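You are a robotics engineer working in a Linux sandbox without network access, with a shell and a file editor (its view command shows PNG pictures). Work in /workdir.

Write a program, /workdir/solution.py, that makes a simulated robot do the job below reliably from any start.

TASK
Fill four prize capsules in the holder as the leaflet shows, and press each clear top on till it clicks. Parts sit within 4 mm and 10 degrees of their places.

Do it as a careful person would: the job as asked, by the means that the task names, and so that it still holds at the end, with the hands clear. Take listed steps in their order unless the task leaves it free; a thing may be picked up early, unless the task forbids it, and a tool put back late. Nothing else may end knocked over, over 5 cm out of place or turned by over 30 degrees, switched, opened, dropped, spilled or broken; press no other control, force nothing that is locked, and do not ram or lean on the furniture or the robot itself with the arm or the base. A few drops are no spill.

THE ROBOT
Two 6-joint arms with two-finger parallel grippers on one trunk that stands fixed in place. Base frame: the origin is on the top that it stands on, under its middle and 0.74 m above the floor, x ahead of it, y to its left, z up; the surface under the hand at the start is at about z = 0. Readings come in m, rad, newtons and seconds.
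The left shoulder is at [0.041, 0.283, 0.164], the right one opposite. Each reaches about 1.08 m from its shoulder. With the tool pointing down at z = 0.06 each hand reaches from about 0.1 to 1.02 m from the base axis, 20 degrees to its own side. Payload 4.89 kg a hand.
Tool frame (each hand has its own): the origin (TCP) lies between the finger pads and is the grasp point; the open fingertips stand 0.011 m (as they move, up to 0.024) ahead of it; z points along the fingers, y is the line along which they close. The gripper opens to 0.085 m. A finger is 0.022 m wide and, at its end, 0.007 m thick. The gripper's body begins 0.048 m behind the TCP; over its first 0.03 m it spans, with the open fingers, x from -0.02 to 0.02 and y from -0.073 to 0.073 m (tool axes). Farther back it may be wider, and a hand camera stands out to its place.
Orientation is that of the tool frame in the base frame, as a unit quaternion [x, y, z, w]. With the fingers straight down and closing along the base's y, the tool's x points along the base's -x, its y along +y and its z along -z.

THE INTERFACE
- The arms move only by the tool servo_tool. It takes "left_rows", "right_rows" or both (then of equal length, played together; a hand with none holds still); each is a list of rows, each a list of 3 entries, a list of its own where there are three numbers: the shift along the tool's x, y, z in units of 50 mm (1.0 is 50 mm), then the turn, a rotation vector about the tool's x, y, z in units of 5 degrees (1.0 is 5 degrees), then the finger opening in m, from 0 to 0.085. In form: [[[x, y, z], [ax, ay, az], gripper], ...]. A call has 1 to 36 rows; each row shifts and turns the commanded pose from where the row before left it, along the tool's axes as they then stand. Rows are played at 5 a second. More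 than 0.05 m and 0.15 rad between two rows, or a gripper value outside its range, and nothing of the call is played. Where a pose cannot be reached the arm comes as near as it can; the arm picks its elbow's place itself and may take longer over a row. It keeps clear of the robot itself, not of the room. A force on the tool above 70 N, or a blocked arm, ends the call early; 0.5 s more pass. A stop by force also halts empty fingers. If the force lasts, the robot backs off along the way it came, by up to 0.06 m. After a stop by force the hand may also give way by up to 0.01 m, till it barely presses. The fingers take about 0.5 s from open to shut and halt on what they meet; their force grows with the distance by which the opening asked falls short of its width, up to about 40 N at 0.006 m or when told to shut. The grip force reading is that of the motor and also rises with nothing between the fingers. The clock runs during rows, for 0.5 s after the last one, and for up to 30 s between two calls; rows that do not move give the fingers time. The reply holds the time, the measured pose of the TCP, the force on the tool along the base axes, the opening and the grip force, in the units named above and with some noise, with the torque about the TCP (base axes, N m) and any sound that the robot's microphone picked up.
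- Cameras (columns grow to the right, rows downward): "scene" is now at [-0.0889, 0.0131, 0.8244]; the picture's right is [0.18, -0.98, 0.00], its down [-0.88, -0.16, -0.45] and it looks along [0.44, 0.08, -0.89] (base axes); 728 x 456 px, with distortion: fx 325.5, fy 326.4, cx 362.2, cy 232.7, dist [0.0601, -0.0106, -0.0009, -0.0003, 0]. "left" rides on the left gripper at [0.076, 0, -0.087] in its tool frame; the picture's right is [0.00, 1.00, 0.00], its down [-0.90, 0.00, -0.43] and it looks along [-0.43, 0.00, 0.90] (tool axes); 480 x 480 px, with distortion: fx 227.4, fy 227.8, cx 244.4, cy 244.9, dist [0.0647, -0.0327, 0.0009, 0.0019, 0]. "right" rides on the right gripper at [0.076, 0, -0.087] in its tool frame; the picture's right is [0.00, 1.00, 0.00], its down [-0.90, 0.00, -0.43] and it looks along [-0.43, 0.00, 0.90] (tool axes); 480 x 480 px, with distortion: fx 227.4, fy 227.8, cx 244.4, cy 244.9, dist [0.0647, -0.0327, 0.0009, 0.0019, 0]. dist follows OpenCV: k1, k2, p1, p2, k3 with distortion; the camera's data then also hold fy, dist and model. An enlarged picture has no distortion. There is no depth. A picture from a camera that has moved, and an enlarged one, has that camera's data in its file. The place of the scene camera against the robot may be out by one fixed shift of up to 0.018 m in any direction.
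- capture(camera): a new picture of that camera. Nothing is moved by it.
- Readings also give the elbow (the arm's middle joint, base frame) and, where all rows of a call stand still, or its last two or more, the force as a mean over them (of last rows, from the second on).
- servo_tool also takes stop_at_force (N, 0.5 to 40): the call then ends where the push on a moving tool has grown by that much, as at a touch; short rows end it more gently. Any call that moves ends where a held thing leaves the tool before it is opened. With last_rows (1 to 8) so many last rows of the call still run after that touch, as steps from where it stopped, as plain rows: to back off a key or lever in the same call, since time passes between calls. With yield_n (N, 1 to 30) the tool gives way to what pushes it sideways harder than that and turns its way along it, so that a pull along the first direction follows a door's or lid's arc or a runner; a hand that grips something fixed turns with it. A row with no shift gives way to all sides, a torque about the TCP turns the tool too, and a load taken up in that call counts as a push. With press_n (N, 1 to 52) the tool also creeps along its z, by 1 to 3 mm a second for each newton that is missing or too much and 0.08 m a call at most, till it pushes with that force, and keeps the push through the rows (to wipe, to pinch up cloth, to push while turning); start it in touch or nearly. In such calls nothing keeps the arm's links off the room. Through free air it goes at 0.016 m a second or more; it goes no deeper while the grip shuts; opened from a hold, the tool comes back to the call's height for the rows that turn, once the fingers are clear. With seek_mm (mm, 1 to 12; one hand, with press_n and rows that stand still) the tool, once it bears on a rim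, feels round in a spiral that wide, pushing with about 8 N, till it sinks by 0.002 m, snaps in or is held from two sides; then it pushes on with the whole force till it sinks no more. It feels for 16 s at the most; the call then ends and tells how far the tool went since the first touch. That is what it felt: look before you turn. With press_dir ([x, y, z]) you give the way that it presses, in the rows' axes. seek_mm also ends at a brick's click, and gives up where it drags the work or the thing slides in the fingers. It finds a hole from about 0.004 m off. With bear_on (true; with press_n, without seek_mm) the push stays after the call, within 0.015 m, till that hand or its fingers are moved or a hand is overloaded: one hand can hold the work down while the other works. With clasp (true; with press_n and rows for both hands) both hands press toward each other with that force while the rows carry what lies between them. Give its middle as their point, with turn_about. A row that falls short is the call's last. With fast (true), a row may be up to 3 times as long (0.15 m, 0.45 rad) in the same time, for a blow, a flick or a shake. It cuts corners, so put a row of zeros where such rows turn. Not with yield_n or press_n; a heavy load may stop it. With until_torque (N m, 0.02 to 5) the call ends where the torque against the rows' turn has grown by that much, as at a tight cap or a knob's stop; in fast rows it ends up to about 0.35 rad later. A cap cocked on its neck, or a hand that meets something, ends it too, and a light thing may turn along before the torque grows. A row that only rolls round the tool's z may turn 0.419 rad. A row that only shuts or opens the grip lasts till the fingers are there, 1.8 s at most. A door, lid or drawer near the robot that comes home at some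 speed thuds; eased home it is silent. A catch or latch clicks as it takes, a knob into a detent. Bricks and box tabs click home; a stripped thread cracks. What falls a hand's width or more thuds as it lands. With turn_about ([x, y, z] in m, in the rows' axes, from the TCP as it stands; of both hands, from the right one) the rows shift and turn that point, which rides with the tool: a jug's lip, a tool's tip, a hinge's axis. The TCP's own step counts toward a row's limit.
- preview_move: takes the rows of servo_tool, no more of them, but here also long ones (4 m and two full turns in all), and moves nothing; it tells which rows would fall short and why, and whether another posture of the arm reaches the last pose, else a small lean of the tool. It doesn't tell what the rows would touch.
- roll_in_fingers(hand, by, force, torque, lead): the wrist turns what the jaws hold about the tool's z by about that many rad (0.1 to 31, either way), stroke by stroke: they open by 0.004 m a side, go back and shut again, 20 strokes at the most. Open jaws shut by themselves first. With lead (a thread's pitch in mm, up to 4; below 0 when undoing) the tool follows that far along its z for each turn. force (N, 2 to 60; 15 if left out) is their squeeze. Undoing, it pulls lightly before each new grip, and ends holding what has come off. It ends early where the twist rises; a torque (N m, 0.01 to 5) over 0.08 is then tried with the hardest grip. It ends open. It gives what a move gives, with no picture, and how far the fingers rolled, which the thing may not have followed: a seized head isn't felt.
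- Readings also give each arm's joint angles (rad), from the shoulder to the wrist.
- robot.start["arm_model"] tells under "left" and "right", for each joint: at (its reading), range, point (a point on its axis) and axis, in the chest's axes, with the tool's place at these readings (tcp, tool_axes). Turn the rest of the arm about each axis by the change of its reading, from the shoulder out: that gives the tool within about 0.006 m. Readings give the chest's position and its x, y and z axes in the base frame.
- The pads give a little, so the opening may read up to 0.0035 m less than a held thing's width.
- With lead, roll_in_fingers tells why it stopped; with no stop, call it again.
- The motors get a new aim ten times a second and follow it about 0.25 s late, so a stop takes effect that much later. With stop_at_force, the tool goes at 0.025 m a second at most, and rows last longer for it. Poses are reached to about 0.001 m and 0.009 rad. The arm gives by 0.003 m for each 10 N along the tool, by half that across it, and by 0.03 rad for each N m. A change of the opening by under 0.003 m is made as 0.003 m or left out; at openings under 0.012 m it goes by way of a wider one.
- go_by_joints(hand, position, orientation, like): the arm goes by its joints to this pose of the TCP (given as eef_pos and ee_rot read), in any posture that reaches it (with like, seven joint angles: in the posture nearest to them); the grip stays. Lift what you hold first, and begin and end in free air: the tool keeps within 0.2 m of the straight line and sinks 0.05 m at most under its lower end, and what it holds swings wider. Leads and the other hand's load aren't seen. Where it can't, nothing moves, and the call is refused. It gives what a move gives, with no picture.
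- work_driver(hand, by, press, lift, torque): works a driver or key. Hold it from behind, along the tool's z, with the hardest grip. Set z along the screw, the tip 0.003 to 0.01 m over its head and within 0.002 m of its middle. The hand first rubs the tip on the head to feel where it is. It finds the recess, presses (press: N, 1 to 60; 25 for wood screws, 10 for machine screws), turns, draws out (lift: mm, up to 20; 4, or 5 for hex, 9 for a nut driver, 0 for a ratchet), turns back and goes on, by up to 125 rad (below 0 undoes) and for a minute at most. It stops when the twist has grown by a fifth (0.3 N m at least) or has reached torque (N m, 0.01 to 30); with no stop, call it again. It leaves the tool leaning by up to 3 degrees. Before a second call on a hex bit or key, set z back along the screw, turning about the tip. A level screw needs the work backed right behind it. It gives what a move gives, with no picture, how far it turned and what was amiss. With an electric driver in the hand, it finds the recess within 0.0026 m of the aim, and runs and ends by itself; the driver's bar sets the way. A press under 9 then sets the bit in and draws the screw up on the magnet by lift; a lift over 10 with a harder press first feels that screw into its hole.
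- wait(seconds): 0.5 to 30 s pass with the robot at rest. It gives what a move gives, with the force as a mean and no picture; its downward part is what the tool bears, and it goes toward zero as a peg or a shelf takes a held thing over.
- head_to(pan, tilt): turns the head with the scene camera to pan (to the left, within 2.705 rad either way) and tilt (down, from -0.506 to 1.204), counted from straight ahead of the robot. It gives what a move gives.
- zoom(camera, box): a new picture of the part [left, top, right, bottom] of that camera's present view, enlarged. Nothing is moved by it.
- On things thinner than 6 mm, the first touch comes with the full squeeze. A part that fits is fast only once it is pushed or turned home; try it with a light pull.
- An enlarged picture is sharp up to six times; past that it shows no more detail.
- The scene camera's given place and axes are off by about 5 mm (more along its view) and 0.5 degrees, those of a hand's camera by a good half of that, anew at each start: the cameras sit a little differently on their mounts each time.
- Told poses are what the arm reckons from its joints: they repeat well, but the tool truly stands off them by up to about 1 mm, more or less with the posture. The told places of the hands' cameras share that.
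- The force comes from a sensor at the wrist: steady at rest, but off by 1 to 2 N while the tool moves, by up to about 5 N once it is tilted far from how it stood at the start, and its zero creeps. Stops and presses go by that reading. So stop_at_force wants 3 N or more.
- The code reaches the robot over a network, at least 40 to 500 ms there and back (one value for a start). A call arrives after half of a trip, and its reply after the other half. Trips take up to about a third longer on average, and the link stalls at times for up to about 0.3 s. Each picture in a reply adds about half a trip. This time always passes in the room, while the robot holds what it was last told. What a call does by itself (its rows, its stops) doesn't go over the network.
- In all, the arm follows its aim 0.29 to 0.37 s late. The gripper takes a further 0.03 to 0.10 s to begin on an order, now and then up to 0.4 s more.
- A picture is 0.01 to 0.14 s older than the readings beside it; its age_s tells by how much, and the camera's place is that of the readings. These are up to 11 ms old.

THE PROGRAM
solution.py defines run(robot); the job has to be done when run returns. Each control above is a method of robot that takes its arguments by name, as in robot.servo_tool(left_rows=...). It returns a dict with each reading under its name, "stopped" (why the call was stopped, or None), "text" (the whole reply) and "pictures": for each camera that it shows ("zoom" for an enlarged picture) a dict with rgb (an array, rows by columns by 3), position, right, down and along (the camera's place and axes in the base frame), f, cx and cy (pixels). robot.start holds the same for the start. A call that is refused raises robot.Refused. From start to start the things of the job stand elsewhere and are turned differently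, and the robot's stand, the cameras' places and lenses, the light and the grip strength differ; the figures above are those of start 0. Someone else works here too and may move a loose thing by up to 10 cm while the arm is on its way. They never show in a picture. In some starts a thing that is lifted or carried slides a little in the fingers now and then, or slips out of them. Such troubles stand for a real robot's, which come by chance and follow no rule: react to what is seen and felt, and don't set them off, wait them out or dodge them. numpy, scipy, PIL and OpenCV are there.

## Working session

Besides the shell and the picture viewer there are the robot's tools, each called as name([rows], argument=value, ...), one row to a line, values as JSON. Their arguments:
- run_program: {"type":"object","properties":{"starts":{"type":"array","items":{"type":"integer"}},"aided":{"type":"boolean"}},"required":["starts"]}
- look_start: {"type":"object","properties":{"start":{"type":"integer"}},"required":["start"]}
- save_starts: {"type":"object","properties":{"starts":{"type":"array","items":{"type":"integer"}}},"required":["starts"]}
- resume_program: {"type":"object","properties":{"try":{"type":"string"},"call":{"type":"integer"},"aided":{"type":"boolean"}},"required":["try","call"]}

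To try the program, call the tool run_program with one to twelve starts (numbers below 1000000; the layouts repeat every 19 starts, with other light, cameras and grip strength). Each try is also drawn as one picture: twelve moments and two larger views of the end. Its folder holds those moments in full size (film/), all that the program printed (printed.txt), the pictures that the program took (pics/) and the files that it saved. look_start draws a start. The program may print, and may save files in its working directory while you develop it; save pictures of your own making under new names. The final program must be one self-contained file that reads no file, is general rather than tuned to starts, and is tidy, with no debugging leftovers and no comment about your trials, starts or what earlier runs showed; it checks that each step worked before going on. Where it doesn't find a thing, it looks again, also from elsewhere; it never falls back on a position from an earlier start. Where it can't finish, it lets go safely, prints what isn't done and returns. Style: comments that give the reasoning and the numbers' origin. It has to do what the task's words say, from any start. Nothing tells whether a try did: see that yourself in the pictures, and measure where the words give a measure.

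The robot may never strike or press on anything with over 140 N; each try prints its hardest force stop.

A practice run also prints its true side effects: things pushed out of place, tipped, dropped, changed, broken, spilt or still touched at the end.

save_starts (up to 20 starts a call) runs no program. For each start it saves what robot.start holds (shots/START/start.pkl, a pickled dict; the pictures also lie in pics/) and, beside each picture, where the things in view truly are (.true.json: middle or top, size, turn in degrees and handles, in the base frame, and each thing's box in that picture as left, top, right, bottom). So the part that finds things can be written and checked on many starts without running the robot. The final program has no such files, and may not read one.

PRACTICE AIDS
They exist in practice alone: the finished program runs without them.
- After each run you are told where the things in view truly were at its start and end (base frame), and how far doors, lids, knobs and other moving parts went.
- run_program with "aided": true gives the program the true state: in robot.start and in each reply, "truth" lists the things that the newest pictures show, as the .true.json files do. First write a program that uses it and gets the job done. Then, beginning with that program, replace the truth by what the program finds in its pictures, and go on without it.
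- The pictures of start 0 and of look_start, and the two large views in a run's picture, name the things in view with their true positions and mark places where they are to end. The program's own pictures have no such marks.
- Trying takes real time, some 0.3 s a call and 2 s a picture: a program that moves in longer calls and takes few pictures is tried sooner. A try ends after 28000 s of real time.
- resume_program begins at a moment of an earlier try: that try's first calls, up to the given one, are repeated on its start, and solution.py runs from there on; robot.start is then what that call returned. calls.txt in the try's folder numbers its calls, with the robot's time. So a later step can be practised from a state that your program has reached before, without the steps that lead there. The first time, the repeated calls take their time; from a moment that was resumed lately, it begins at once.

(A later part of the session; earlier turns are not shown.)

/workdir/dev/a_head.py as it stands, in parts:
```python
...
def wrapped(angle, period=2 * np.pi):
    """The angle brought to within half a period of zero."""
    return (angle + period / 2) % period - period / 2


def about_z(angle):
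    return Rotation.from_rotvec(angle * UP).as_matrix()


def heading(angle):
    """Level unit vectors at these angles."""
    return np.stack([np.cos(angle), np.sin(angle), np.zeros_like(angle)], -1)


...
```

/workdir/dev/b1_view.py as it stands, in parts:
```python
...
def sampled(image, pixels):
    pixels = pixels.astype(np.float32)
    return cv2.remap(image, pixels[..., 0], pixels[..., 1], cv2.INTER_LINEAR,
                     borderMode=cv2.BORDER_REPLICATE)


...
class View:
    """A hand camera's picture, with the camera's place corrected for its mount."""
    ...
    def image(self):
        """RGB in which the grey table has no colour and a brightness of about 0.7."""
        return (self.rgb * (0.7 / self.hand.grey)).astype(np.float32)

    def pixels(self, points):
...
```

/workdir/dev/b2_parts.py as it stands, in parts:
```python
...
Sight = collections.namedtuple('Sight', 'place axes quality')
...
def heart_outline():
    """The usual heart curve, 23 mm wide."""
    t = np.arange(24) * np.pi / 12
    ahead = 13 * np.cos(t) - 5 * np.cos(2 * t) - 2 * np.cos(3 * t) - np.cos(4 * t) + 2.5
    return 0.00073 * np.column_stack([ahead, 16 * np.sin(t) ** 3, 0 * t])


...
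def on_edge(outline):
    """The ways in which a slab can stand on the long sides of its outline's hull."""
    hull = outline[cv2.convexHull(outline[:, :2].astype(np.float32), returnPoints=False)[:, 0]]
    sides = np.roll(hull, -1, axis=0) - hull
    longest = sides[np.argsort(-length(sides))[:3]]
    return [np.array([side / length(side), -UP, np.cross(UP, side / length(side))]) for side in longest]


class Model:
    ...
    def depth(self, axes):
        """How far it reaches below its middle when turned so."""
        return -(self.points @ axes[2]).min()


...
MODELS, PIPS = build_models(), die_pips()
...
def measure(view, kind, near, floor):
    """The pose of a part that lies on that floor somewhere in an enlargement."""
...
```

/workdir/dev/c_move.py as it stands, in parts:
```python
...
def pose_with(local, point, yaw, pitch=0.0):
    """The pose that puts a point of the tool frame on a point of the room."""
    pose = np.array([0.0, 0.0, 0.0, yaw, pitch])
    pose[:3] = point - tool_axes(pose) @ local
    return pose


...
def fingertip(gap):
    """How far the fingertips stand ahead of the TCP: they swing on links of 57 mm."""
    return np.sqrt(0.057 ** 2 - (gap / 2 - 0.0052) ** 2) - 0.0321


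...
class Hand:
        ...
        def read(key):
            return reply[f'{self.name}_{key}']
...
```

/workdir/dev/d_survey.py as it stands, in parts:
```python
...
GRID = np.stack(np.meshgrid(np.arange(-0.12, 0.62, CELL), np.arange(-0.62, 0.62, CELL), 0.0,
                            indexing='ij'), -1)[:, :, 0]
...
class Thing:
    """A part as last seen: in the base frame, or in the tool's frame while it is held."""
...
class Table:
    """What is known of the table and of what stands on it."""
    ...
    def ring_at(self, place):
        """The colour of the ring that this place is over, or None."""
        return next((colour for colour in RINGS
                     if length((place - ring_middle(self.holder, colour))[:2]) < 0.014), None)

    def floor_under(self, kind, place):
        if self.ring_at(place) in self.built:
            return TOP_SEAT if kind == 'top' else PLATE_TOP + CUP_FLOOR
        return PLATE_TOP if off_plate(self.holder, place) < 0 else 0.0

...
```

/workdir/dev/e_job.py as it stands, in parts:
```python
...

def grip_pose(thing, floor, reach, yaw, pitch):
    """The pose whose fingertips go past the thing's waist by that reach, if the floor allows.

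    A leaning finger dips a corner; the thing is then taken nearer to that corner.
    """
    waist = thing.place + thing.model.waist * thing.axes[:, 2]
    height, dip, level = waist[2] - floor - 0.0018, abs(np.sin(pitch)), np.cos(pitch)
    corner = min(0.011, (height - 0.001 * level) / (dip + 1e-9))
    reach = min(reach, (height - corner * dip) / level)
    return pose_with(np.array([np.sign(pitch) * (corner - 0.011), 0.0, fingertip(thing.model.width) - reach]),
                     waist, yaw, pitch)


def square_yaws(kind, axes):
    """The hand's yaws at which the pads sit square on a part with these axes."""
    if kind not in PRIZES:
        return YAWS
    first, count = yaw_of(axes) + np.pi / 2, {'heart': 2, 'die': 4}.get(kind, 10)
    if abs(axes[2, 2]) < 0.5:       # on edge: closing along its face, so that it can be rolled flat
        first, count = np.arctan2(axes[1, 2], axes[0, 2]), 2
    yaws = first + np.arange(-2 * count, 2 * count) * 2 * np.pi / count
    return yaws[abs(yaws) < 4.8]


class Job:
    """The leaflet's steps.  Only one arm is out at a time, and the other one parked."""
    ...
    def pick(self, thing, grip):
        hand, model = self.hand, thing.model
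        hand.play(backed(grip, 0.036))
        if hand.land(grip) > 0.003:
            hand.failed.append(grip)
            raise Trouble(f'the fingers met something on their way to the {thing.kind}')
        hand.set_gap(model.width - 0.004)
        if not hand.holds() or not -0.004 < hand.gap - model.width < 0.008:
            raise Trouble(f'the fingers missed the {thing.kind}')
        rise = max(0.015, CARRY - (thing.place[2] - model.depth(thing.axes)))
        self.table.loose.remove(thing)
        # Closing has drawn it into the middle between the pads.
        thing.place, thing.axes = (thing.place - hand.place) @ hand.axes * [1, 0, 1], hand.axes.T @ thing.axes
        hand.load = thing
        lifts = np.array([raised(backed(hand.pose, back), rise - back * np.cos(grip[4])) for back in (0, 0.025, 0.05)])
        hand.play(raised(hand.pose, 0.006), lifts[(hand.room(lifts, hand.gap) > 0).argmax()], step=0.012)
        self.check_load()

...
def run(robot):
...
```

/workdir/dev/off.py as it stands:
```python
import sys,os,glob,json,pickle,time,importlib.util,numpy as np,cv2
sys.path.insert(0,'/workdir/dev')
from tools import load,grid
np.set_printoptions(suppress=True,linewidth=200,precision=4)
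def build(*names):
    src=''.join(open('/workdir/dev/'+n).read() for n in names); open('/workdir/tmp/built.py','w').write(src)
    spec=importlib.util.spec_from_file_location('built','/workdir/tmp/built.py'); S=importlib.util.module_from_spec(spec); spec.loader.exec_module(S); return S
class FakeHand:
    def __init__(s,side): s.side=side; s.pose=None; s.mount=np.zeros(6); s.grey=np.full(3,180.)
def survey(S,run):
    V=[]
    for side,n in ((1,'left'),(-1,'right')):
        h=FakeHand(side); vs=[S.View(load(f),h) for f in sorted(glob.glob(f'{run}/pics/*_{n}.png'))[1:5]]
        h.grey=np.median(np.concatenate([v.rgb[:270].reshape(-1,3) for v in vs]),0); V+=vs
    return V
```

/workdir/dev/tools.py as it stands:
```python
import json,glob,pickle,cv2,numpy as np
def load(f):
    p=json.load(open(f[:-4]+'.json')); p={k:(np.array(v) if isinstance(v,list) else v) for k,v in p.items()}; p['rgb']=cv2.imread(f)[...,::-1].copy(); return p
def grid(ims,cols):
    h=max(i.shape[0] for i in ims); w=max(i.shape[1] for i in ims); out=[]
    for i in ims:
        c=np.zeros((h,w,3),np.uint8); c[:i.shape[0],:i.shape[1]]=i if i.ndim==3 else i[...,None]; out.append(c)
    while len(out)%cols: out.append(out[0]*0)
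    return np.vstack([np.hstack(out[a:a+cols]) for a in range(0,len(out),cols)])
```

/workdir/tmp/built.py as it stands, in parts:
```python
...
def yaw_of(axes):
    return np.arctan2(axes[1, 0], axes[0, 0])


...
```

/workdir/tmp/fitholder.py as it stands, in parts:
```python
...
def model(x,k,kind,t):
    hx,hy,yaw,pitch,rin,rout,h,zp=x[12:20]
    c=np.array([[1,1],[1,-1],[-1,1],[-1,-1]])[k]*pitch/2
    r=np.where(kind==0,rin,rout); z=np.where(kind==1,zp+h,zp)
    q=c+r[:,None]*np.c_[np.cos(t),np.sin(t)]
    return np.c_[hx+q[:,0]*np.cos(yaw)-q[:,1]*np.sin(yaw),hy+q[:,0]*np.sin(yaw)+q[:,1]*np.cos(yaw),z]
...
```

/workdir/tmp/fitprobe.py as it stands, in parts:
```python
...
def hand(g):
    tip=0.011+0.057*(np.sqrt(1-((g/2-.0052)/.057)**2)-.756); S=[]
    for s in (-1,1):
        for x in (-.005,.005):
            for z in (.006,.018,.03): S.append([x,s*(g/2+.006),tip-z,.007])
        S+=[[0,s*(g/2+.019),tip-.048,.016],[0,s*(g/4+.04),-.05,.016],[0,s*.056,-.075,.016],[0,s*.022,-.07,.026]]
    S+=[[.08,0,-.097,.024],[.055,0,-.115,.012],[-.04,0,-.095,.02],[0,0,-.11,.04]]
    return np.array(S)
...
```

```bash
cd /workdir; cat > tmp/holders.py <<'E'
import sys; sys.path.insert(0,'dev')
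from off import *
S=build('a_head.py','b1_view.py','b2_parts.py','c_move.py','d_survey.py')
H={}
for s in range(19):
    h=FakeHand(1); p=load(f'shots/{s}/pics/000_scene.png'); h.grey=np.median(p['rgb'][250:330,250:480].reshape(-1,3),0); v=S.View(p,h)
    C=S.Chart.__new__(S.Chart); C.images=[S.sampled(v.image(),v.pixels(S.Chart.LEVEL))]; C.weights=[np.ones(S.GRID.shape[:2])*(S.GRID[...,0]<.42)]; C.known=C.weights[0]
    H[s]=C.holder(); print(s,H[s])
pickle.dump(H,open('tmp/holders.pkl','wb'))
E
python3 tmp/holders.py
cat > dev/mock.py <<'E'
import sys; sys.path.insert(0,'/workdir/dev')
from off import *
from scipy.spatial.transform import Rotation as Ro
S=build('a_head.py','b1_view.py','b2_parts.py','c_move.py','d_survey.py','e_job.py')
L=pickle.load(open('/workdir/tmp/layouts.pkl','rb')); H=pickle.load(open('/workdir/tmp/holders.pkl','rb'))
class Robot:
    class Refused(Exception): pass
    def __init__(s,k):
        s.start=pickle.load(open(f'/workdir/shots/{k}/start.pkl','rb')); s.r=dict(s.start); s.n=0; s.t=0; s.log=[]
        s.holder=H[k]; s.parts=[]; cols=list(S.RINGS); s.held=None
        for a in L[k]:
            n=a['name']; y=np.radians(a['yaw']+90)
            if n=='leaflet': s.leaflet=np.r_[np.array(a['centre'][:2])-.0965*S.heading(y)[:2],y]
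            elif 'capsule' in n or 'prize' in n:
                kind=cols.pop() if 'cup' in n else 'top' if 'top' in n else 'die' if 'dice' in n else n.split()[0]
                s.parts.append([kind,np.r_[a['centre'][:2],S.MODELS[kind].depth(np.eye(3))],S.about_z(y)])
    def preview_move(s,**k):
        assert len(list(k.values())[0])<=36; return {'text':''}
    def servo_tool(s,left_rows=None,right_rows=None,**k):
        n='left' if left_rows else 'right'; p=np.array(s.r[n+'_eef_pos']); R=Ro.from_quat(s.r[n+'_ee_rot']).as_matrix(); j=list(s.r[n+'_joint angles']); s.n+=1
        for sh,tu,g in left_rows or right_rows:
            assert np.linalg.norm(sh)<=1 and np.radians(5*np.linalg.norm(tu))<=.15 and 0<=g<=.085
            p=p+R@np.array(sh)*.05; R2=R@Ro.from_rotvec(np.radians(5)*np.array(tu)).as_matrix(); s.t+=.2
            j[6]+=(1 if n=='left' else -1)*S.wrapped(np.arctan2(-R2[0,1],R2[1,1])-np.arctan2(-R[0,1],R[1,1])); R=R2
        s.t+=.8; gap=g; sq=0
        if s.held is None and 0.005<g<.0485 and g<s.r[n+'_finger_gap']:
            for a in s.parts:
                if np.linalg.norm(a[1]-p-R[:,2]*.02)<.02 and g<S.MODELS[a[0]].width: s.held=(a,(a[1]-p)@R,R.T@a[2])
        if s.held:
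            a,lp,lr=s.held; a[1]=p+R@lp; a[2]=R@lr; w=S.MODELS[a[0]].width
            if g<w: gap=w; sq=17
            else:
                s.held=None; i=abs(a[2][2]).argmax(); a[2]=Ro.align_vectors([S.UP],[a[2][:,i]*np.sign(a[2][2,i])])[0].as_matrix()@a[2]
                a[1][2]=JOB.table.floor_under(a[0],a[1])+S.MODELS[a[0]].depth(a[2])
        s.r.update({n+'_eef_pos':p,n+'_ee_rot':Ro.from_matrix(R).as_quat(),n+'_finger_gap':gap,n+'_grip_force':sq,n+'_joint angles':j,'stopped':None,'text':'heard: snap' if k.get('press_n',0)>20 else ''})
        return dict(s.r)
    def capture(s,camera): return dict(s.r,text='',pictures={camera:s.start['pictures'][camera]})
    def zoom(s,camera,box): return dict(s.r,text='',pictures={'zoom':s.start['pictures'][camera]})
class Chart:
    def __init__(s,*a): pass
    def holder(s): return RB.holder
    def leaflet(s,h): return RB.leaflet
S.Chart=Chart
def note(s,views): s.loose=[S.Thing(a[0],a[1].copy(),1.) for a in RB.parts if s.ring_at(a[1]) not in s.built]
S.Table.note=note
S.fit_holder=lambda v,h:(h,np.zeros(6),1.)
def near(kind,p): return min((a for a in RB.parts if a[0]==kind),key=lambda a:np.linalg.norm(a[1]-p))
S.measure=lambda v,k,n,f:S.Sight(near(k,n)[1].copy(),near(k,n)[2].copy(),1.)
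S.measure_held=lambda v,k,p,a,t:S.measure(v,k,p,0)
S.loop_side=lambda *a:0.
S.Job.cup_offset=lambda s,v,c:np.zeros(2)
i0=S.Job.__init__
def init(s,r):
    global JOB; JOB=s; i0(s,r)
S.Job.__init__=init
p0=S.Job.pick
def pick(s,t,g): RB.log.append(f'{t.kind}:{s.hand.name[0]}'+(f'{g[4]:+.2f}' if abs(g[4])>.01 else '')); p0(s,t,g)
S.Job.pick=pick
def go(k,tweak=None):
    global RB; RB=Robot(k); t0=time.time()
    if tweak: tweak(RB)
    S.run(RB); print(k,RB.n,round(RB.t),round(time.time()-t0),' '.join(RB.log),flush=True)
if __name__=='__main__':
    for k in map(int,sys.argv[1:]): go(k)
E
timeout 500 python3 dev/mock.py 0 1 2
```

```text
0 [ 0.2359  0.0066 -0.    ]
1 [ 0.2996 -0.0545  0.0044]
2 [ 0.1868  0.001  -0.0089]
3 [0.282  0.0565 0.    ]
4 [ 0.2839  0.0917 -0.0044]
5 [ 0.2974  0.0516 -0.    ]
6 None
7 [ 0.2831 -0.0995  0.0044]
8 [ 0.2419 -0.0485 -0.0044]
9 [ 0.246  -0.0451  0.0045]
10 [ 0.2869 -0.041  -0.0044]
11 [0.2805 0.1015 0.    ]
12 [ 0.3034 -0.0035 -0.0044]
13 [0.2925 0.1    0.    ]
14 [ 0.2933 -0.0035  0.    ]
15 [ 0.2558 -0.0429  0.0044]
16 [ 0.2828 -0.095  -0.0091]
17 [ 0.3034  0.0985 -0.0044]
18 [ 0.2884  0.0501 -0.    ]
All four capsules are filled and closed.
0 231 537 15 green:l yellow:l blue:l pink:l heart:r die:l star:r flower:l+0.40 flower:l top:r top:r top:r+0.40 top:r top:r
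All four capsules are filled and closed.
1 214 471 12 green:l yellow:r blue:l pink:l heart:r die:r star:r flower:r top:r-0.20 top:r top:r top:r top:r
Stopped: it did not work in 14 attempts.  Not done: the heart in the blue cup; the die in the pink cup; the star in the green cup; the flower in the yellow cup; a top clicked on the green cup; a top clicked on the yellow cup; a top clicked on the blue cup; a top clicked on the pink cup.
2 257 541 36 green:l yellow:l blue:l-0.20 blue:l pink:l heart:r-0.20 heart:r heart:r heart:r heart:r heart:r heart:r heart:r heart:r heart:r heart:r heart:r heart:r heart:r
```

```bash
cd /workdir; python3 - <<'E'
import sys; sys.path.insert(0,'dev')
from off import *
S=build('a_head.py','b1_view.py','b2_parts.py')
o=S.heart_outline()
for a in range(0,91,5):
    p=o@S.heading(np.radians(a)); print(a,round(np.ptp(p)*1e3,2),round((p.max()+p.min())/2*1e3,1),end=' | ')
for r in S.on_edge(o): print(np.degrees(np.arctan2(r[2,1],r[2,0])))
H=pickle.load(open('tmp/holders.pkl','rb')); H[6]=np.array([.29,0,0]); pickle.dump(H,open('tmp/holders.pkl','wb'))
E
```

```text
0 20.88 -0.1 | 5 21.39 0.1 | 10 21.81 0.5 | 15 22.06 0.8 | 20 22.15 1.1 | 25 22.06 1.4 | 30 21.81 1.7 | 35 21.39 2.0 | 40 21.09 2.4 | 45 20.66 2.8 | 50 20.61 3.0 | 55 21.25 2.7 | 60 21.72 2.3 | 65 22.03 2.0 | 70 22.17 1.6 | 75 22.56 1.2 | 80 23.01 0.8 | 85 23.27 0.4 | 90 23.36 0.0 | -47.89655112925418
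47.89655112925418
180.0
```

```bash
cd /workdir; python3 - <<'E'
s=open('dev/e_job.py').read()
s=s.replace('''def grip_pose(thing''','''def off_middle(thing, closing):
    """How far along that closing line the thing's middle lies from halfway between the pads."""
    extent = thing.model.points @ (closing @ thing.axes)
    return -(extent.max() + extent.min()) / 2


def grip_pose(thing''')
s=s.replace('''    return pose_with(np.array([np.sign(pitch) * (corner - 0.011), 0.0, fingertip(thing.model.width) - reach]),
                     waist, yaw, pitch)
''','''    return pose_with(np.array([np.sign(pitch) * (corner - 0.011), off_middle(thing, heading(yaw + np.pi / 2)),
                               fingertip(thing.model.width) - reach]), waist, yaw, pitch)
''')
s=s.replace('''    first, count = yaw_of(axes) + np.pi / 2, {'heart': 2, 'die': 4}.get(kind, 10)
    if abs(axes[2, 2]) < 0.5:       # on edge: closing along its face, so that it can be rolled flat
        first, count = np.arctan2(axes[1, 2], axes[0, 2]), 2
    yaws = first + np.arange(-2 * count, 2 * count) * 2 * np.pi / count
    return yaws[abs(yaws) < 4.8]
''','''    # The heart is narrowest along its axis and across its slanting sides.
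    angles = {'heart': (90, 42, 138, 0), 'die': (0, 90)}.get(kind, (18, 54, 90, 126, 162))
    yaws = yaw_of(axes) + np.radians(angles)
    if abs(axes[2, 2]) < 0.5:       # on edge: closing along its face, so that it can be rolled flat
        yaws = np.arctan2(axes[1, 2:], axes[0, 2:])
    yaws = (yaws + np.pi * np.arange(-3, 3)[:, None]).ravel()
    return yaws[abs(yaws) < 4.8]
''')
s=s.replace('''        # Closing has drawn it into the middle between the pads.
        thing.place, thing.axes = (thing.place - hand.place) @ hand.axes * [1, 0, 1], hand.axes.T @ thing.axes
''','''        thing.place, thing.axes = (thing.place - hand.place) @ hand.axes, hand.axes.T @ thing.axes
        thing.place[1] = off_middle(thing, np.array([0.0, 1.0, 0.0]))     # closing has centred it
''')
open('dev/e_job.py','w').write(s)
E
(timeout 550 python3 dev/mock.py 2 3 4 5 6 7 8 9 > tmp/m1.txt 2>&1 &  timeout 550 python3 dev/mock.py 10 11 12 13 14 15 16 17 18 > tmp/m2.txt 2>&1; wait); cat tmp/m1.txt tmp/m2.txt | grep -v "^All four" | cut -c1-260
```

```text
2 251 572 20 green:l yellow:l blue:l-0.20 blue:l pink:l heart:r+0.20 heart:r die:r-0.20 die:r star:r flower:l top:r top:r top:r-0.40 top:r top:r
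3 230 512 16 green:l yellow:l blue:l-0.20 blue:l pink:l heart:r die:r star:r flower:l+0.40 flower:l top:l top:l top:r top:r
4 224 490 16 green:l-0.20 green:l yellow:l blue:l+0.20 blue:l pink:l heart:r die:r star:r flower:r top:r top:r top:r top:r
5 250 545 21 green:l-0.20 green:l yellow:l blue:l+0.20 blue:l pink:l+0.40 pink:l heart:l die:l star:l flower:l top:r top:l top:r+0.20 top:r top:r
flower: no flower is to be seen
flower: no flower is to be seen
flower: no flower is to be seen
flower: no flower is to be seen
flower: no flower is to be seen
flower: no flower is to be seen
flower: no flower is to be seen
flower: no flower is to be seen
flower: no flower is to be seen
flower: no flower is to be seen
flower: no flower is to be seen
flower: no flower is to be seen
flower: no flower is to be seen
flower: no flower is to be seen
Stopped: it did not work in 14 attempts.  Not done: the flower in the yellow cup; a top clicked on the green cup; a top clicked on the yellow cup; a top clicked on the blue cup; a top clicked on the pink cup.
6 476 1276 19 green:l yellow:l blue:l pink:l-0.20 pink:l heart:r+0.40 heart:r die:r star:r
star: no star is to be seen
star: no star is to be seen
star: no star is to be seen
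star: no star is to be seen
star: no star is to be seen
star: no star is to be seen
star: no star is to be seen
star: no star is to be seen
star: no star is to be seen
star: no star is to be seen
star: no star is to be seen
star: no star is to be seen
star: no star is to be seen
star: no star is to be seen
Stopped: it did not work in 14 attempts.  Not done: the star in the green cup; the flower in the yellow cup; a top clicked on the green cup; a top clicked on the yellow cup; a top clicked on the blue cup; a top clicked on the pink cup.
7 461 1243 18 green:l-0.20 green:l yellow:r+0.20 yellow:r blue:r pink:r heart:r die:r
8 254 585 21 green:l yellow:l blue:l-0.20 blue:l pink:l heart:r die:l star:r flower:l top:l+0.60 top:r+0.20 top:r top:r top:r+0.80 top:r top:r
9 262 570 22 green:l-0.20 green:l yellow:r blue:r pink:r+0.40 pink:r heart:r die:r star:r flower:r top:r-0.40 top:r top:r top:r+0.80 top:r top:r+0.20 top:r
10 228 525 14 green:l yellow:l blue:r pink:r heart:r die:l star:r flower:l+0.20 flower:l top:l top:r top:r+0.20 top:r top:r
green: no green is to be seen
green: no green is to be seen
green: no green is to be seen
green: no green is to be seen
green: no green is to be seen
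green: no green is to be seen
green: no green is to be seen
green: no green is to be seen
green: no green is to be seen
green: no green is to be seen
green: no green is to be seen
green: no green is to be seen
green: no green is to be seen
green: no green is to be seen
Stopped: it did not work in 14 attempts.  Not done: the green cup on its ring; the yellow cup on its ring; the blue cup on its ring; the pink cup on its ring; the heart in the blue cup; the die in the pink cup; the star in the green cup; the flower in the yell
11 358 1033 9 
12 216 483 13 green:l yellow:l blue:l pink:l heart:r-0.20 heart:r die:r star:r flower:l top:r top:r top:r top:r
13 241 535 18 green:l-0.40 green:l yellow:l blue:l-0.40 blue:l pink:l heart:r die:l star:l flower:l top:l top:l top:l top:r+0.20 top:r
star: no star is to be seen
star: no star is to be seen
star: no star is to be seen
star: no star is to be seen
star: no star is to be seen
star: no star is to be seen
star: no star is to be seen
star: no star is to be seen
star: no star is to be seen
star: no star is to be seen
star: no star is to be seen
star: no star is to be seen
star: no star is to be seen
star: no star is to be seen
Stopped: it did not work in 14 attempts.  Not done: the star in the green cup; the flower in the yellow cup; a top clicked on the green cup; a top clicked on the yellow cup; a top clicked on the blue cup; a top clicked on the pink cup.
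14 450 1239 17 green:l yellow:l blue:l-0.40 blue:l pink:r heart:r die:l
15 237 522 17 green:l-0.40 green:l yellow:l blue:l pink:l heart:r+0.40 heart:r die:r star:r flower:r top:r top:r top:r+0.20 top:r top:r
star: no star is to be seen
star: no star is to be seen
star: no star is to be seen
star: no star is to be seen
star: no star is to be seen
star: no star is to be seen
star: no star is to be seen
star: no star is to be seen
star: no star is to be seen
star: no star is to be seen
star: no star is to be seen
star: no star is to be seen
star: no star is to be seen
star: no star is to be seen
Stopped: it did not work in 14 attempts.  Not done: the star in the green cup; the flower in the yellow cup; a top clicked on the green cup; a top clicked on the yellow cup; a top clicked on the blue cup; a top clicked on the pink cup.
16 451 1241 16 green:l+0.40 green:r yellow:l blue:l pink:l heart:r die:r
green: no green is to be seen
green: no green is to be seen
green: no green is to be seen
green: no green is to be seen
green: no green is to be seen
green: no green is to be seen
green: no green is to be seen
green: no green is to be seen
green: no green is to be seen
green: no green is to be seen
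green: no green is to be seen
green: no green is to be seen
green: no green is to be seen
green: no green is to be seen
Stopped: it did not work in 14 attempts.  Not done: the green cup on its ring; the yellow cup on its ring; the blue cup on its ring; the pink cup on its ring; the heart in the blue cup; the die in the pink cup; the star in the green cup; the flower in the yell
17 357 1028 9 
die: no die is to be seen
die: no die is to be seen
die: no die is to be seen
die: no die is to be seen
die: no die is to be seen
die: no die is to be seen
die: no die is to be seen
die: no die is to be seen
die: no die is to be seen
die: no die is to be seen
die: no die is to be seen
die: no die is to be seen
die: no die is to be seen
die: no die is to be seen
Stopped: it did not work in 14 attempts.  Not done: the die in the pink cup; the star in the green cup; the flower in the yellow cup; a top clicked on the green cup; a top clicked on the yellow cup; a top clicked on the blue cup; a top clicked on the pink cup.
18 424 1168 14 green:l yellow:l blue:l pink:l heart:l
```

```bash
cd /workdir; ls; ls dev; wc -l dev/*.py; cat dev/build.sh; cat dev/a_head.py dev/b1_view.py
```

```text
dev
pics
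runs
shots
solution.py
start0
tmp
a_head.py
b1_view.py
b2_parts.py
base0.py
build.sh
c_move.py
d_survey.py
e_job.py
mock.py
off.py
tools.py
x_base.py
x_exp1.py
x_exp2.py
z_debug.py
    59 dev/a_head.py
   163 dev/b1_view.py
   249 dev/b2_parts.py
    63 dev/base0.py
   319 dev/c_move.py
   199 dev/d_survey.py
   521 dev/e_job.py
    64 dev/mock.py
    15 dev/off.py
     9 dev/tools.py
    87 dev/x_base.py
   134 dev/x_exp1.py
    43 dev/x_exp2.py
   122 dev/z_debug.py
  2047 total
#!/bin/bash
cd /workdir/dev
cat a_head.py b1_view.py b2_parts.py c_move.py d_survey.py e_job.py > ../solution.py
[ "$1" = final ] || cat z_debug.py >> ../solution.py
python3 -c "import ast;ast.parse(open('/workdir/solution.py').read())"
"""Fill four prize capsules in their holder, as the leaflet shows, and click the tops on.

The leaflet's steps: each cup on the ring of its own colour; heart into blue, die into
pink; star into green, flower into yellow; a clear top on each.

The hand cameras do all the seeing.  A survey from above finds holder, leaflet and parts,
and the holder's rings then serve to calibrate each camera.  Every part is measured from
close by before it is gripped, again in the fingers, and once more where it has been put.

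Lengths are in metres and angles in radians, in the base frame unless said otherwise.
"""
import collections
import contextlib
import itertools

import cv2
import numpy as np
from scipy.optimize import minimize
from scipy.spatial.transform import Rotation

UP = np.array([0.0, 0.0, 1.0])
NONE = np.zeros((0, 3))

# ------------------------------------------------------------------ what is to be built
# Sizes were measured on the parts with the hand cameras and the fingers.

# The holder's frame: x points from the pink and blue rings to the yellow and green ones.
RINGS = {'green': (0.042, -0.042), 'yellow': (0.042, 0.042),
         'blue': (-0.042, -0.042), 'pink': (-0.042, 0.042)}
PRIZES = {'heart': 'blue', 'die': 'pink', 'star': 'green', 'flower': 'yellow'}
PLATE_HALF, PLATE_TOP = 0.083, 0.008
RING_INSIDE, RING_OUTSIDE, RING_TOP = 0.0162, 0.02875, 0.015
CUP_RADIUS, CUP_HEIGHT, CUP_FLOOR, LIP_INSIDE = 0.025, 0.028, 0.004, 0.019
TOP_RADIUS, TOP_HEIGHT = 0.0257, 0.027
TOP_SEAT = 0.031                 # height of a top's rim as it lies loose on its cup
LEAFLET_HALF, LEAFLET_BACK, LEAFLET_HEIGHT = 0.21, 0.193, 0.265


class Trouble(Exception):
    """A step did not work; the caller may try it anew."""


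def wrapped(angle, period=2 * np.pi):
    """The angle brought to within half a period of zero."""
    return (angle + period / 2) % period - period / 2


def about_z(angle):
    return Rotation.from_rotvec(angle * UP).as_matrix()


def heading(angle):
    """Level unit vectors at these angles."""
    return np.stack([np.cos(angle), np.sin(angle), np.zeros_like(angle)], -1)


def length(vectors):
    return np.sqrt((vectors * vectors).sum(-1))


# ------------------------------------------------------------------ pictures

# Hue in degrees, as (middle, half width), once the camera's colour cast is taken out.
HUES = {'yellow': (48, 14), 'green': (125, 35), 'blue': (210, 22), 'pink': (333, 13),
        'heart': (357, 13), 'star': (25, 13), 'flower': (277, 25)}
WAYS = heading(np.arange(60) * np.pi / 30)[:, :2]


def ramp(values, low, high):
    return np.clip((values - low) / (high - low), 0, 1)


def blurred(image, sigma):
    return cv2.GaussianBlur(image, (0, 0), sigma)


def sampled(image, pixels):
    pixels = pixels.astype(np.float32)
    return cv2.remap(image, pixels[..., 0], pixels[..., 1], cv2.INTER_LINEAR,
                     borderMode=cv2.BORDER_REPLICATE)


def saturation(image):
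    """The 0.08 keeps the grain of nearly black places from counting as colour."""
    return np.ptp(image, axis=2) / (image.max(2) + 0.08)


def likeness(image, colour):
    """From 0 to 1: how well each pixel shows one of the parts' colours."""
    middle, half = HUES[colour]
    off = abs(wrapped(cv2.cvtColor(image, cv2.COLOR_RGB2HSV)[..., 0] - middle, 360))
    return ramp(off, half + 3, half - 3) * ramp(saturation(image), 0.15, 0.35)


class View:
    """A hand camera's picture, with the camera's place corrected for its mount."""

    def __init__(self, picture, hand):
        self.picture, self.rgb = picture, picture['rgb']
        self.hand, self.pose = hand, hand.pose
        self.told_axes = Rotation.from_matrix(
            np.column_stack([picture[key] for key in ('right', 'down', 'along')])).as_matrix()
        self.use_mount(hand.mount)

    def use_mount(self, mount):
        self.place = self.picture['position'] + self.told_axes @ mount[:3]
        self.axes = self.told_axes @ cv2.Rodrigues(mount[3:])[0]
        return self

    def image(self):
        """RGB in which the grey table has no colour and a brightness of about 0.7."""
        return (self.rgb * (0.7 / self.hand.grey)).astype(np.float32)

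    def pixels(self, points):
        lens = self.picture
        local = (points - self.place) @ self.axes
        flat = local[..., :2] / np.maximum(local[..., 2:], 1e-3)
        if 'dist' in lens:
            k1, k2, p1, p2, _ = lens['dist']
            x, y = flat[..., 0], flat[..., 1]
            r2 = np.minimum(x * x + y * y, 2.5)     # the lens model folds back beyond the corners
            flat = flat * (1 + k1 * r2 + k2 * r2 * r2)[..., None] + np.stack(
                [2 * p1 * x * y + p2 * (r2 + 2 * x * x), 2 * p2 * x * y + p1 * (r2 + 2 * y * y)], -1)
        return flat * [lens['f'], lens.get('fy', lens['f'])] + [lens['cx'], lens['cy']]

    def on_level(self, pixel, height):
        """Where the ray through a pixel of an enlargement meets that height."""
        lens = self.picture
        ray = self.axes @ np.r_[(pixel - [lens['cx'], lens['cy']]) / lens['f'], 1.0]
        return self.place + ray * (height - self.place[2]) / ray[2]

    def scale(self, point):
        """Pixels to the metre at that point."""
        return self.picture['f'] / ((point - self.place) @ self.axes[:, 2])

    def inside(self, pixels, margin=2):
        return ((pixels > margin) & (pixels < np.array(self.rgb.shape[1::-1]) - 1 - margin)).all(-1)


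def turned_body(*profile):
    """Points of a round body from its profile of (radius, height)."""
    spokes = heading(np.arange(120) * np.pi / 60)
    return np.vstack([radius * spokes + height * UP for radius, height in profile])


def edges_near(image, sign, pixels, reach):
    """Offsets along WAYS to the strongest edge within reach, and whether there is one.

    With sign 1 the image must grow outward, with -1 fall; with 0 any change counts.
    """
    steps = np.linspace(-reach, reach, 2 * int(max(reach, 3)) + 1)
    strip = sampled(image, pixels[:, None] + steps[:, None] * WAYS[:, None])
    slope = np.gradient(strip.reshape(len(WAYS), len(steps), -1), steps, axis=1)
    strength = sign * slope[..., 0] if sign else length(slope)
    best = strength.argmax(1)
    inner = best.clip(1, len(steps) - 2)
    before, peak, after = (strength[np.arange(len(WAYS)), inner + k] for k in (-1, 0, 1))
    between = (before - after) / np.minimum(2 * (before - 2 * peak + after), -1e-9)
    within = ((pixels > 2) & (pixels < np.array(image.shape[1::-1]) - 3)).all(1)
    found = within & (best == inner) & (peak > 0.2 * np.percentile(peak, 75))
    return steps[inner] + between.clip(-1, 1) * (steps[1] - steps[0]), found


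def fit_outlines(outlines, guess, spread, reaches):
    """Fits values so that convex outlines fall on edges of the pictures.

    An outline is (image, sign, points, project), and project(values, points) gives pixels.
    In each round the outermost points are matched with edges within reach.  The spread says
    how far the guess is trusted.  Returns the values and the share of the outlines that fits.
    """
    values, spread = np.array(guess, float), np.array(spread, float)
    for reach in reaches:
        marks = []
        for image, sign, points, project in outlines:
            pixels = project(values, points)
            rim = (pixels @ WAYS.T).argmax(0)
            offset, found = edges_near(image, sign, pixels[rim], reach)
            marks.append((project, points[rim][found], WAYS[found],
                          ((pixels[rim] * WAYS).sum(1) + offset)[found]))

        def misses(trial):
            return np.concatenate([(project(trial, points) * ways).sum(1) - edge
                                   for project, points, ways, edge in marks])
        for _ in range(4):
            miss = misses(values)
            slopes = np.column_stack([misses(values + 0.01 * step) - miss for step in np.diag(spread)]) / 0.01
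            weighted = slopes.T / (1 + (miss / max(1.0, reach / 5)) ** 2)
            # Neighbouring edges err alike, so some thirty of them count as one against the guess.
            values = values - spread * np.linalg.solve(weighted @ slopes + 30 * np.eye(len(values)),
                                                       weighted @ miss + 30 * (values - guess) / spread)
    return values, (abs(misses(values)) < 1.5).sum() / (len(WAYS) * len(outlines))


# ------------------------------------------------------------------ the holder

def on_holder(holder, points):
    return points @ about_z(holder[2]).T + [holder[0], holder[1], 0.0]


def ring_middle(holder, colour):
    return on_holder(holder, np.r_[RINGS[colour], PLATE_TOP])


def fit_holder(views, holder):
    """Finds the camera's mount and the holder's place together from several sides.

    A mount error turns with the wrist and the holder does not, which tells the two apart.
    """
    hole = turned_body((RING_INSIDE, PLATE_TOP))
    wall = turned_body((RING_OUTSIDE, PLATE_TOP), (RING_OUTSIDE, RING_TOP))
    outlines = []
    for view in views:
        def project(values, points, view=view):
            return view.use_mount(values[3:]).pixels(on_holder(values, points))
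        image = blurred(saturation(view.image()), 0.8)
        for place in RINGS.values():
            outlines += [(image, 1, hole + np.r_[place, 0], project),
                         (image, -1, wall + np.r_[place, 0], project)]
    # The spreads are the mounts' stated errors: about 3 mm and 0.3 degrees.
    values, share = fit_outlines(outlines, np.r_[holder, np.zeros(6)],
                                 [0.02, 0.02, 0.1] + [0.003] * 3 + [0.005] * 3, (24, 12, 5, 3))
    return values[:3], values[3:], share
```

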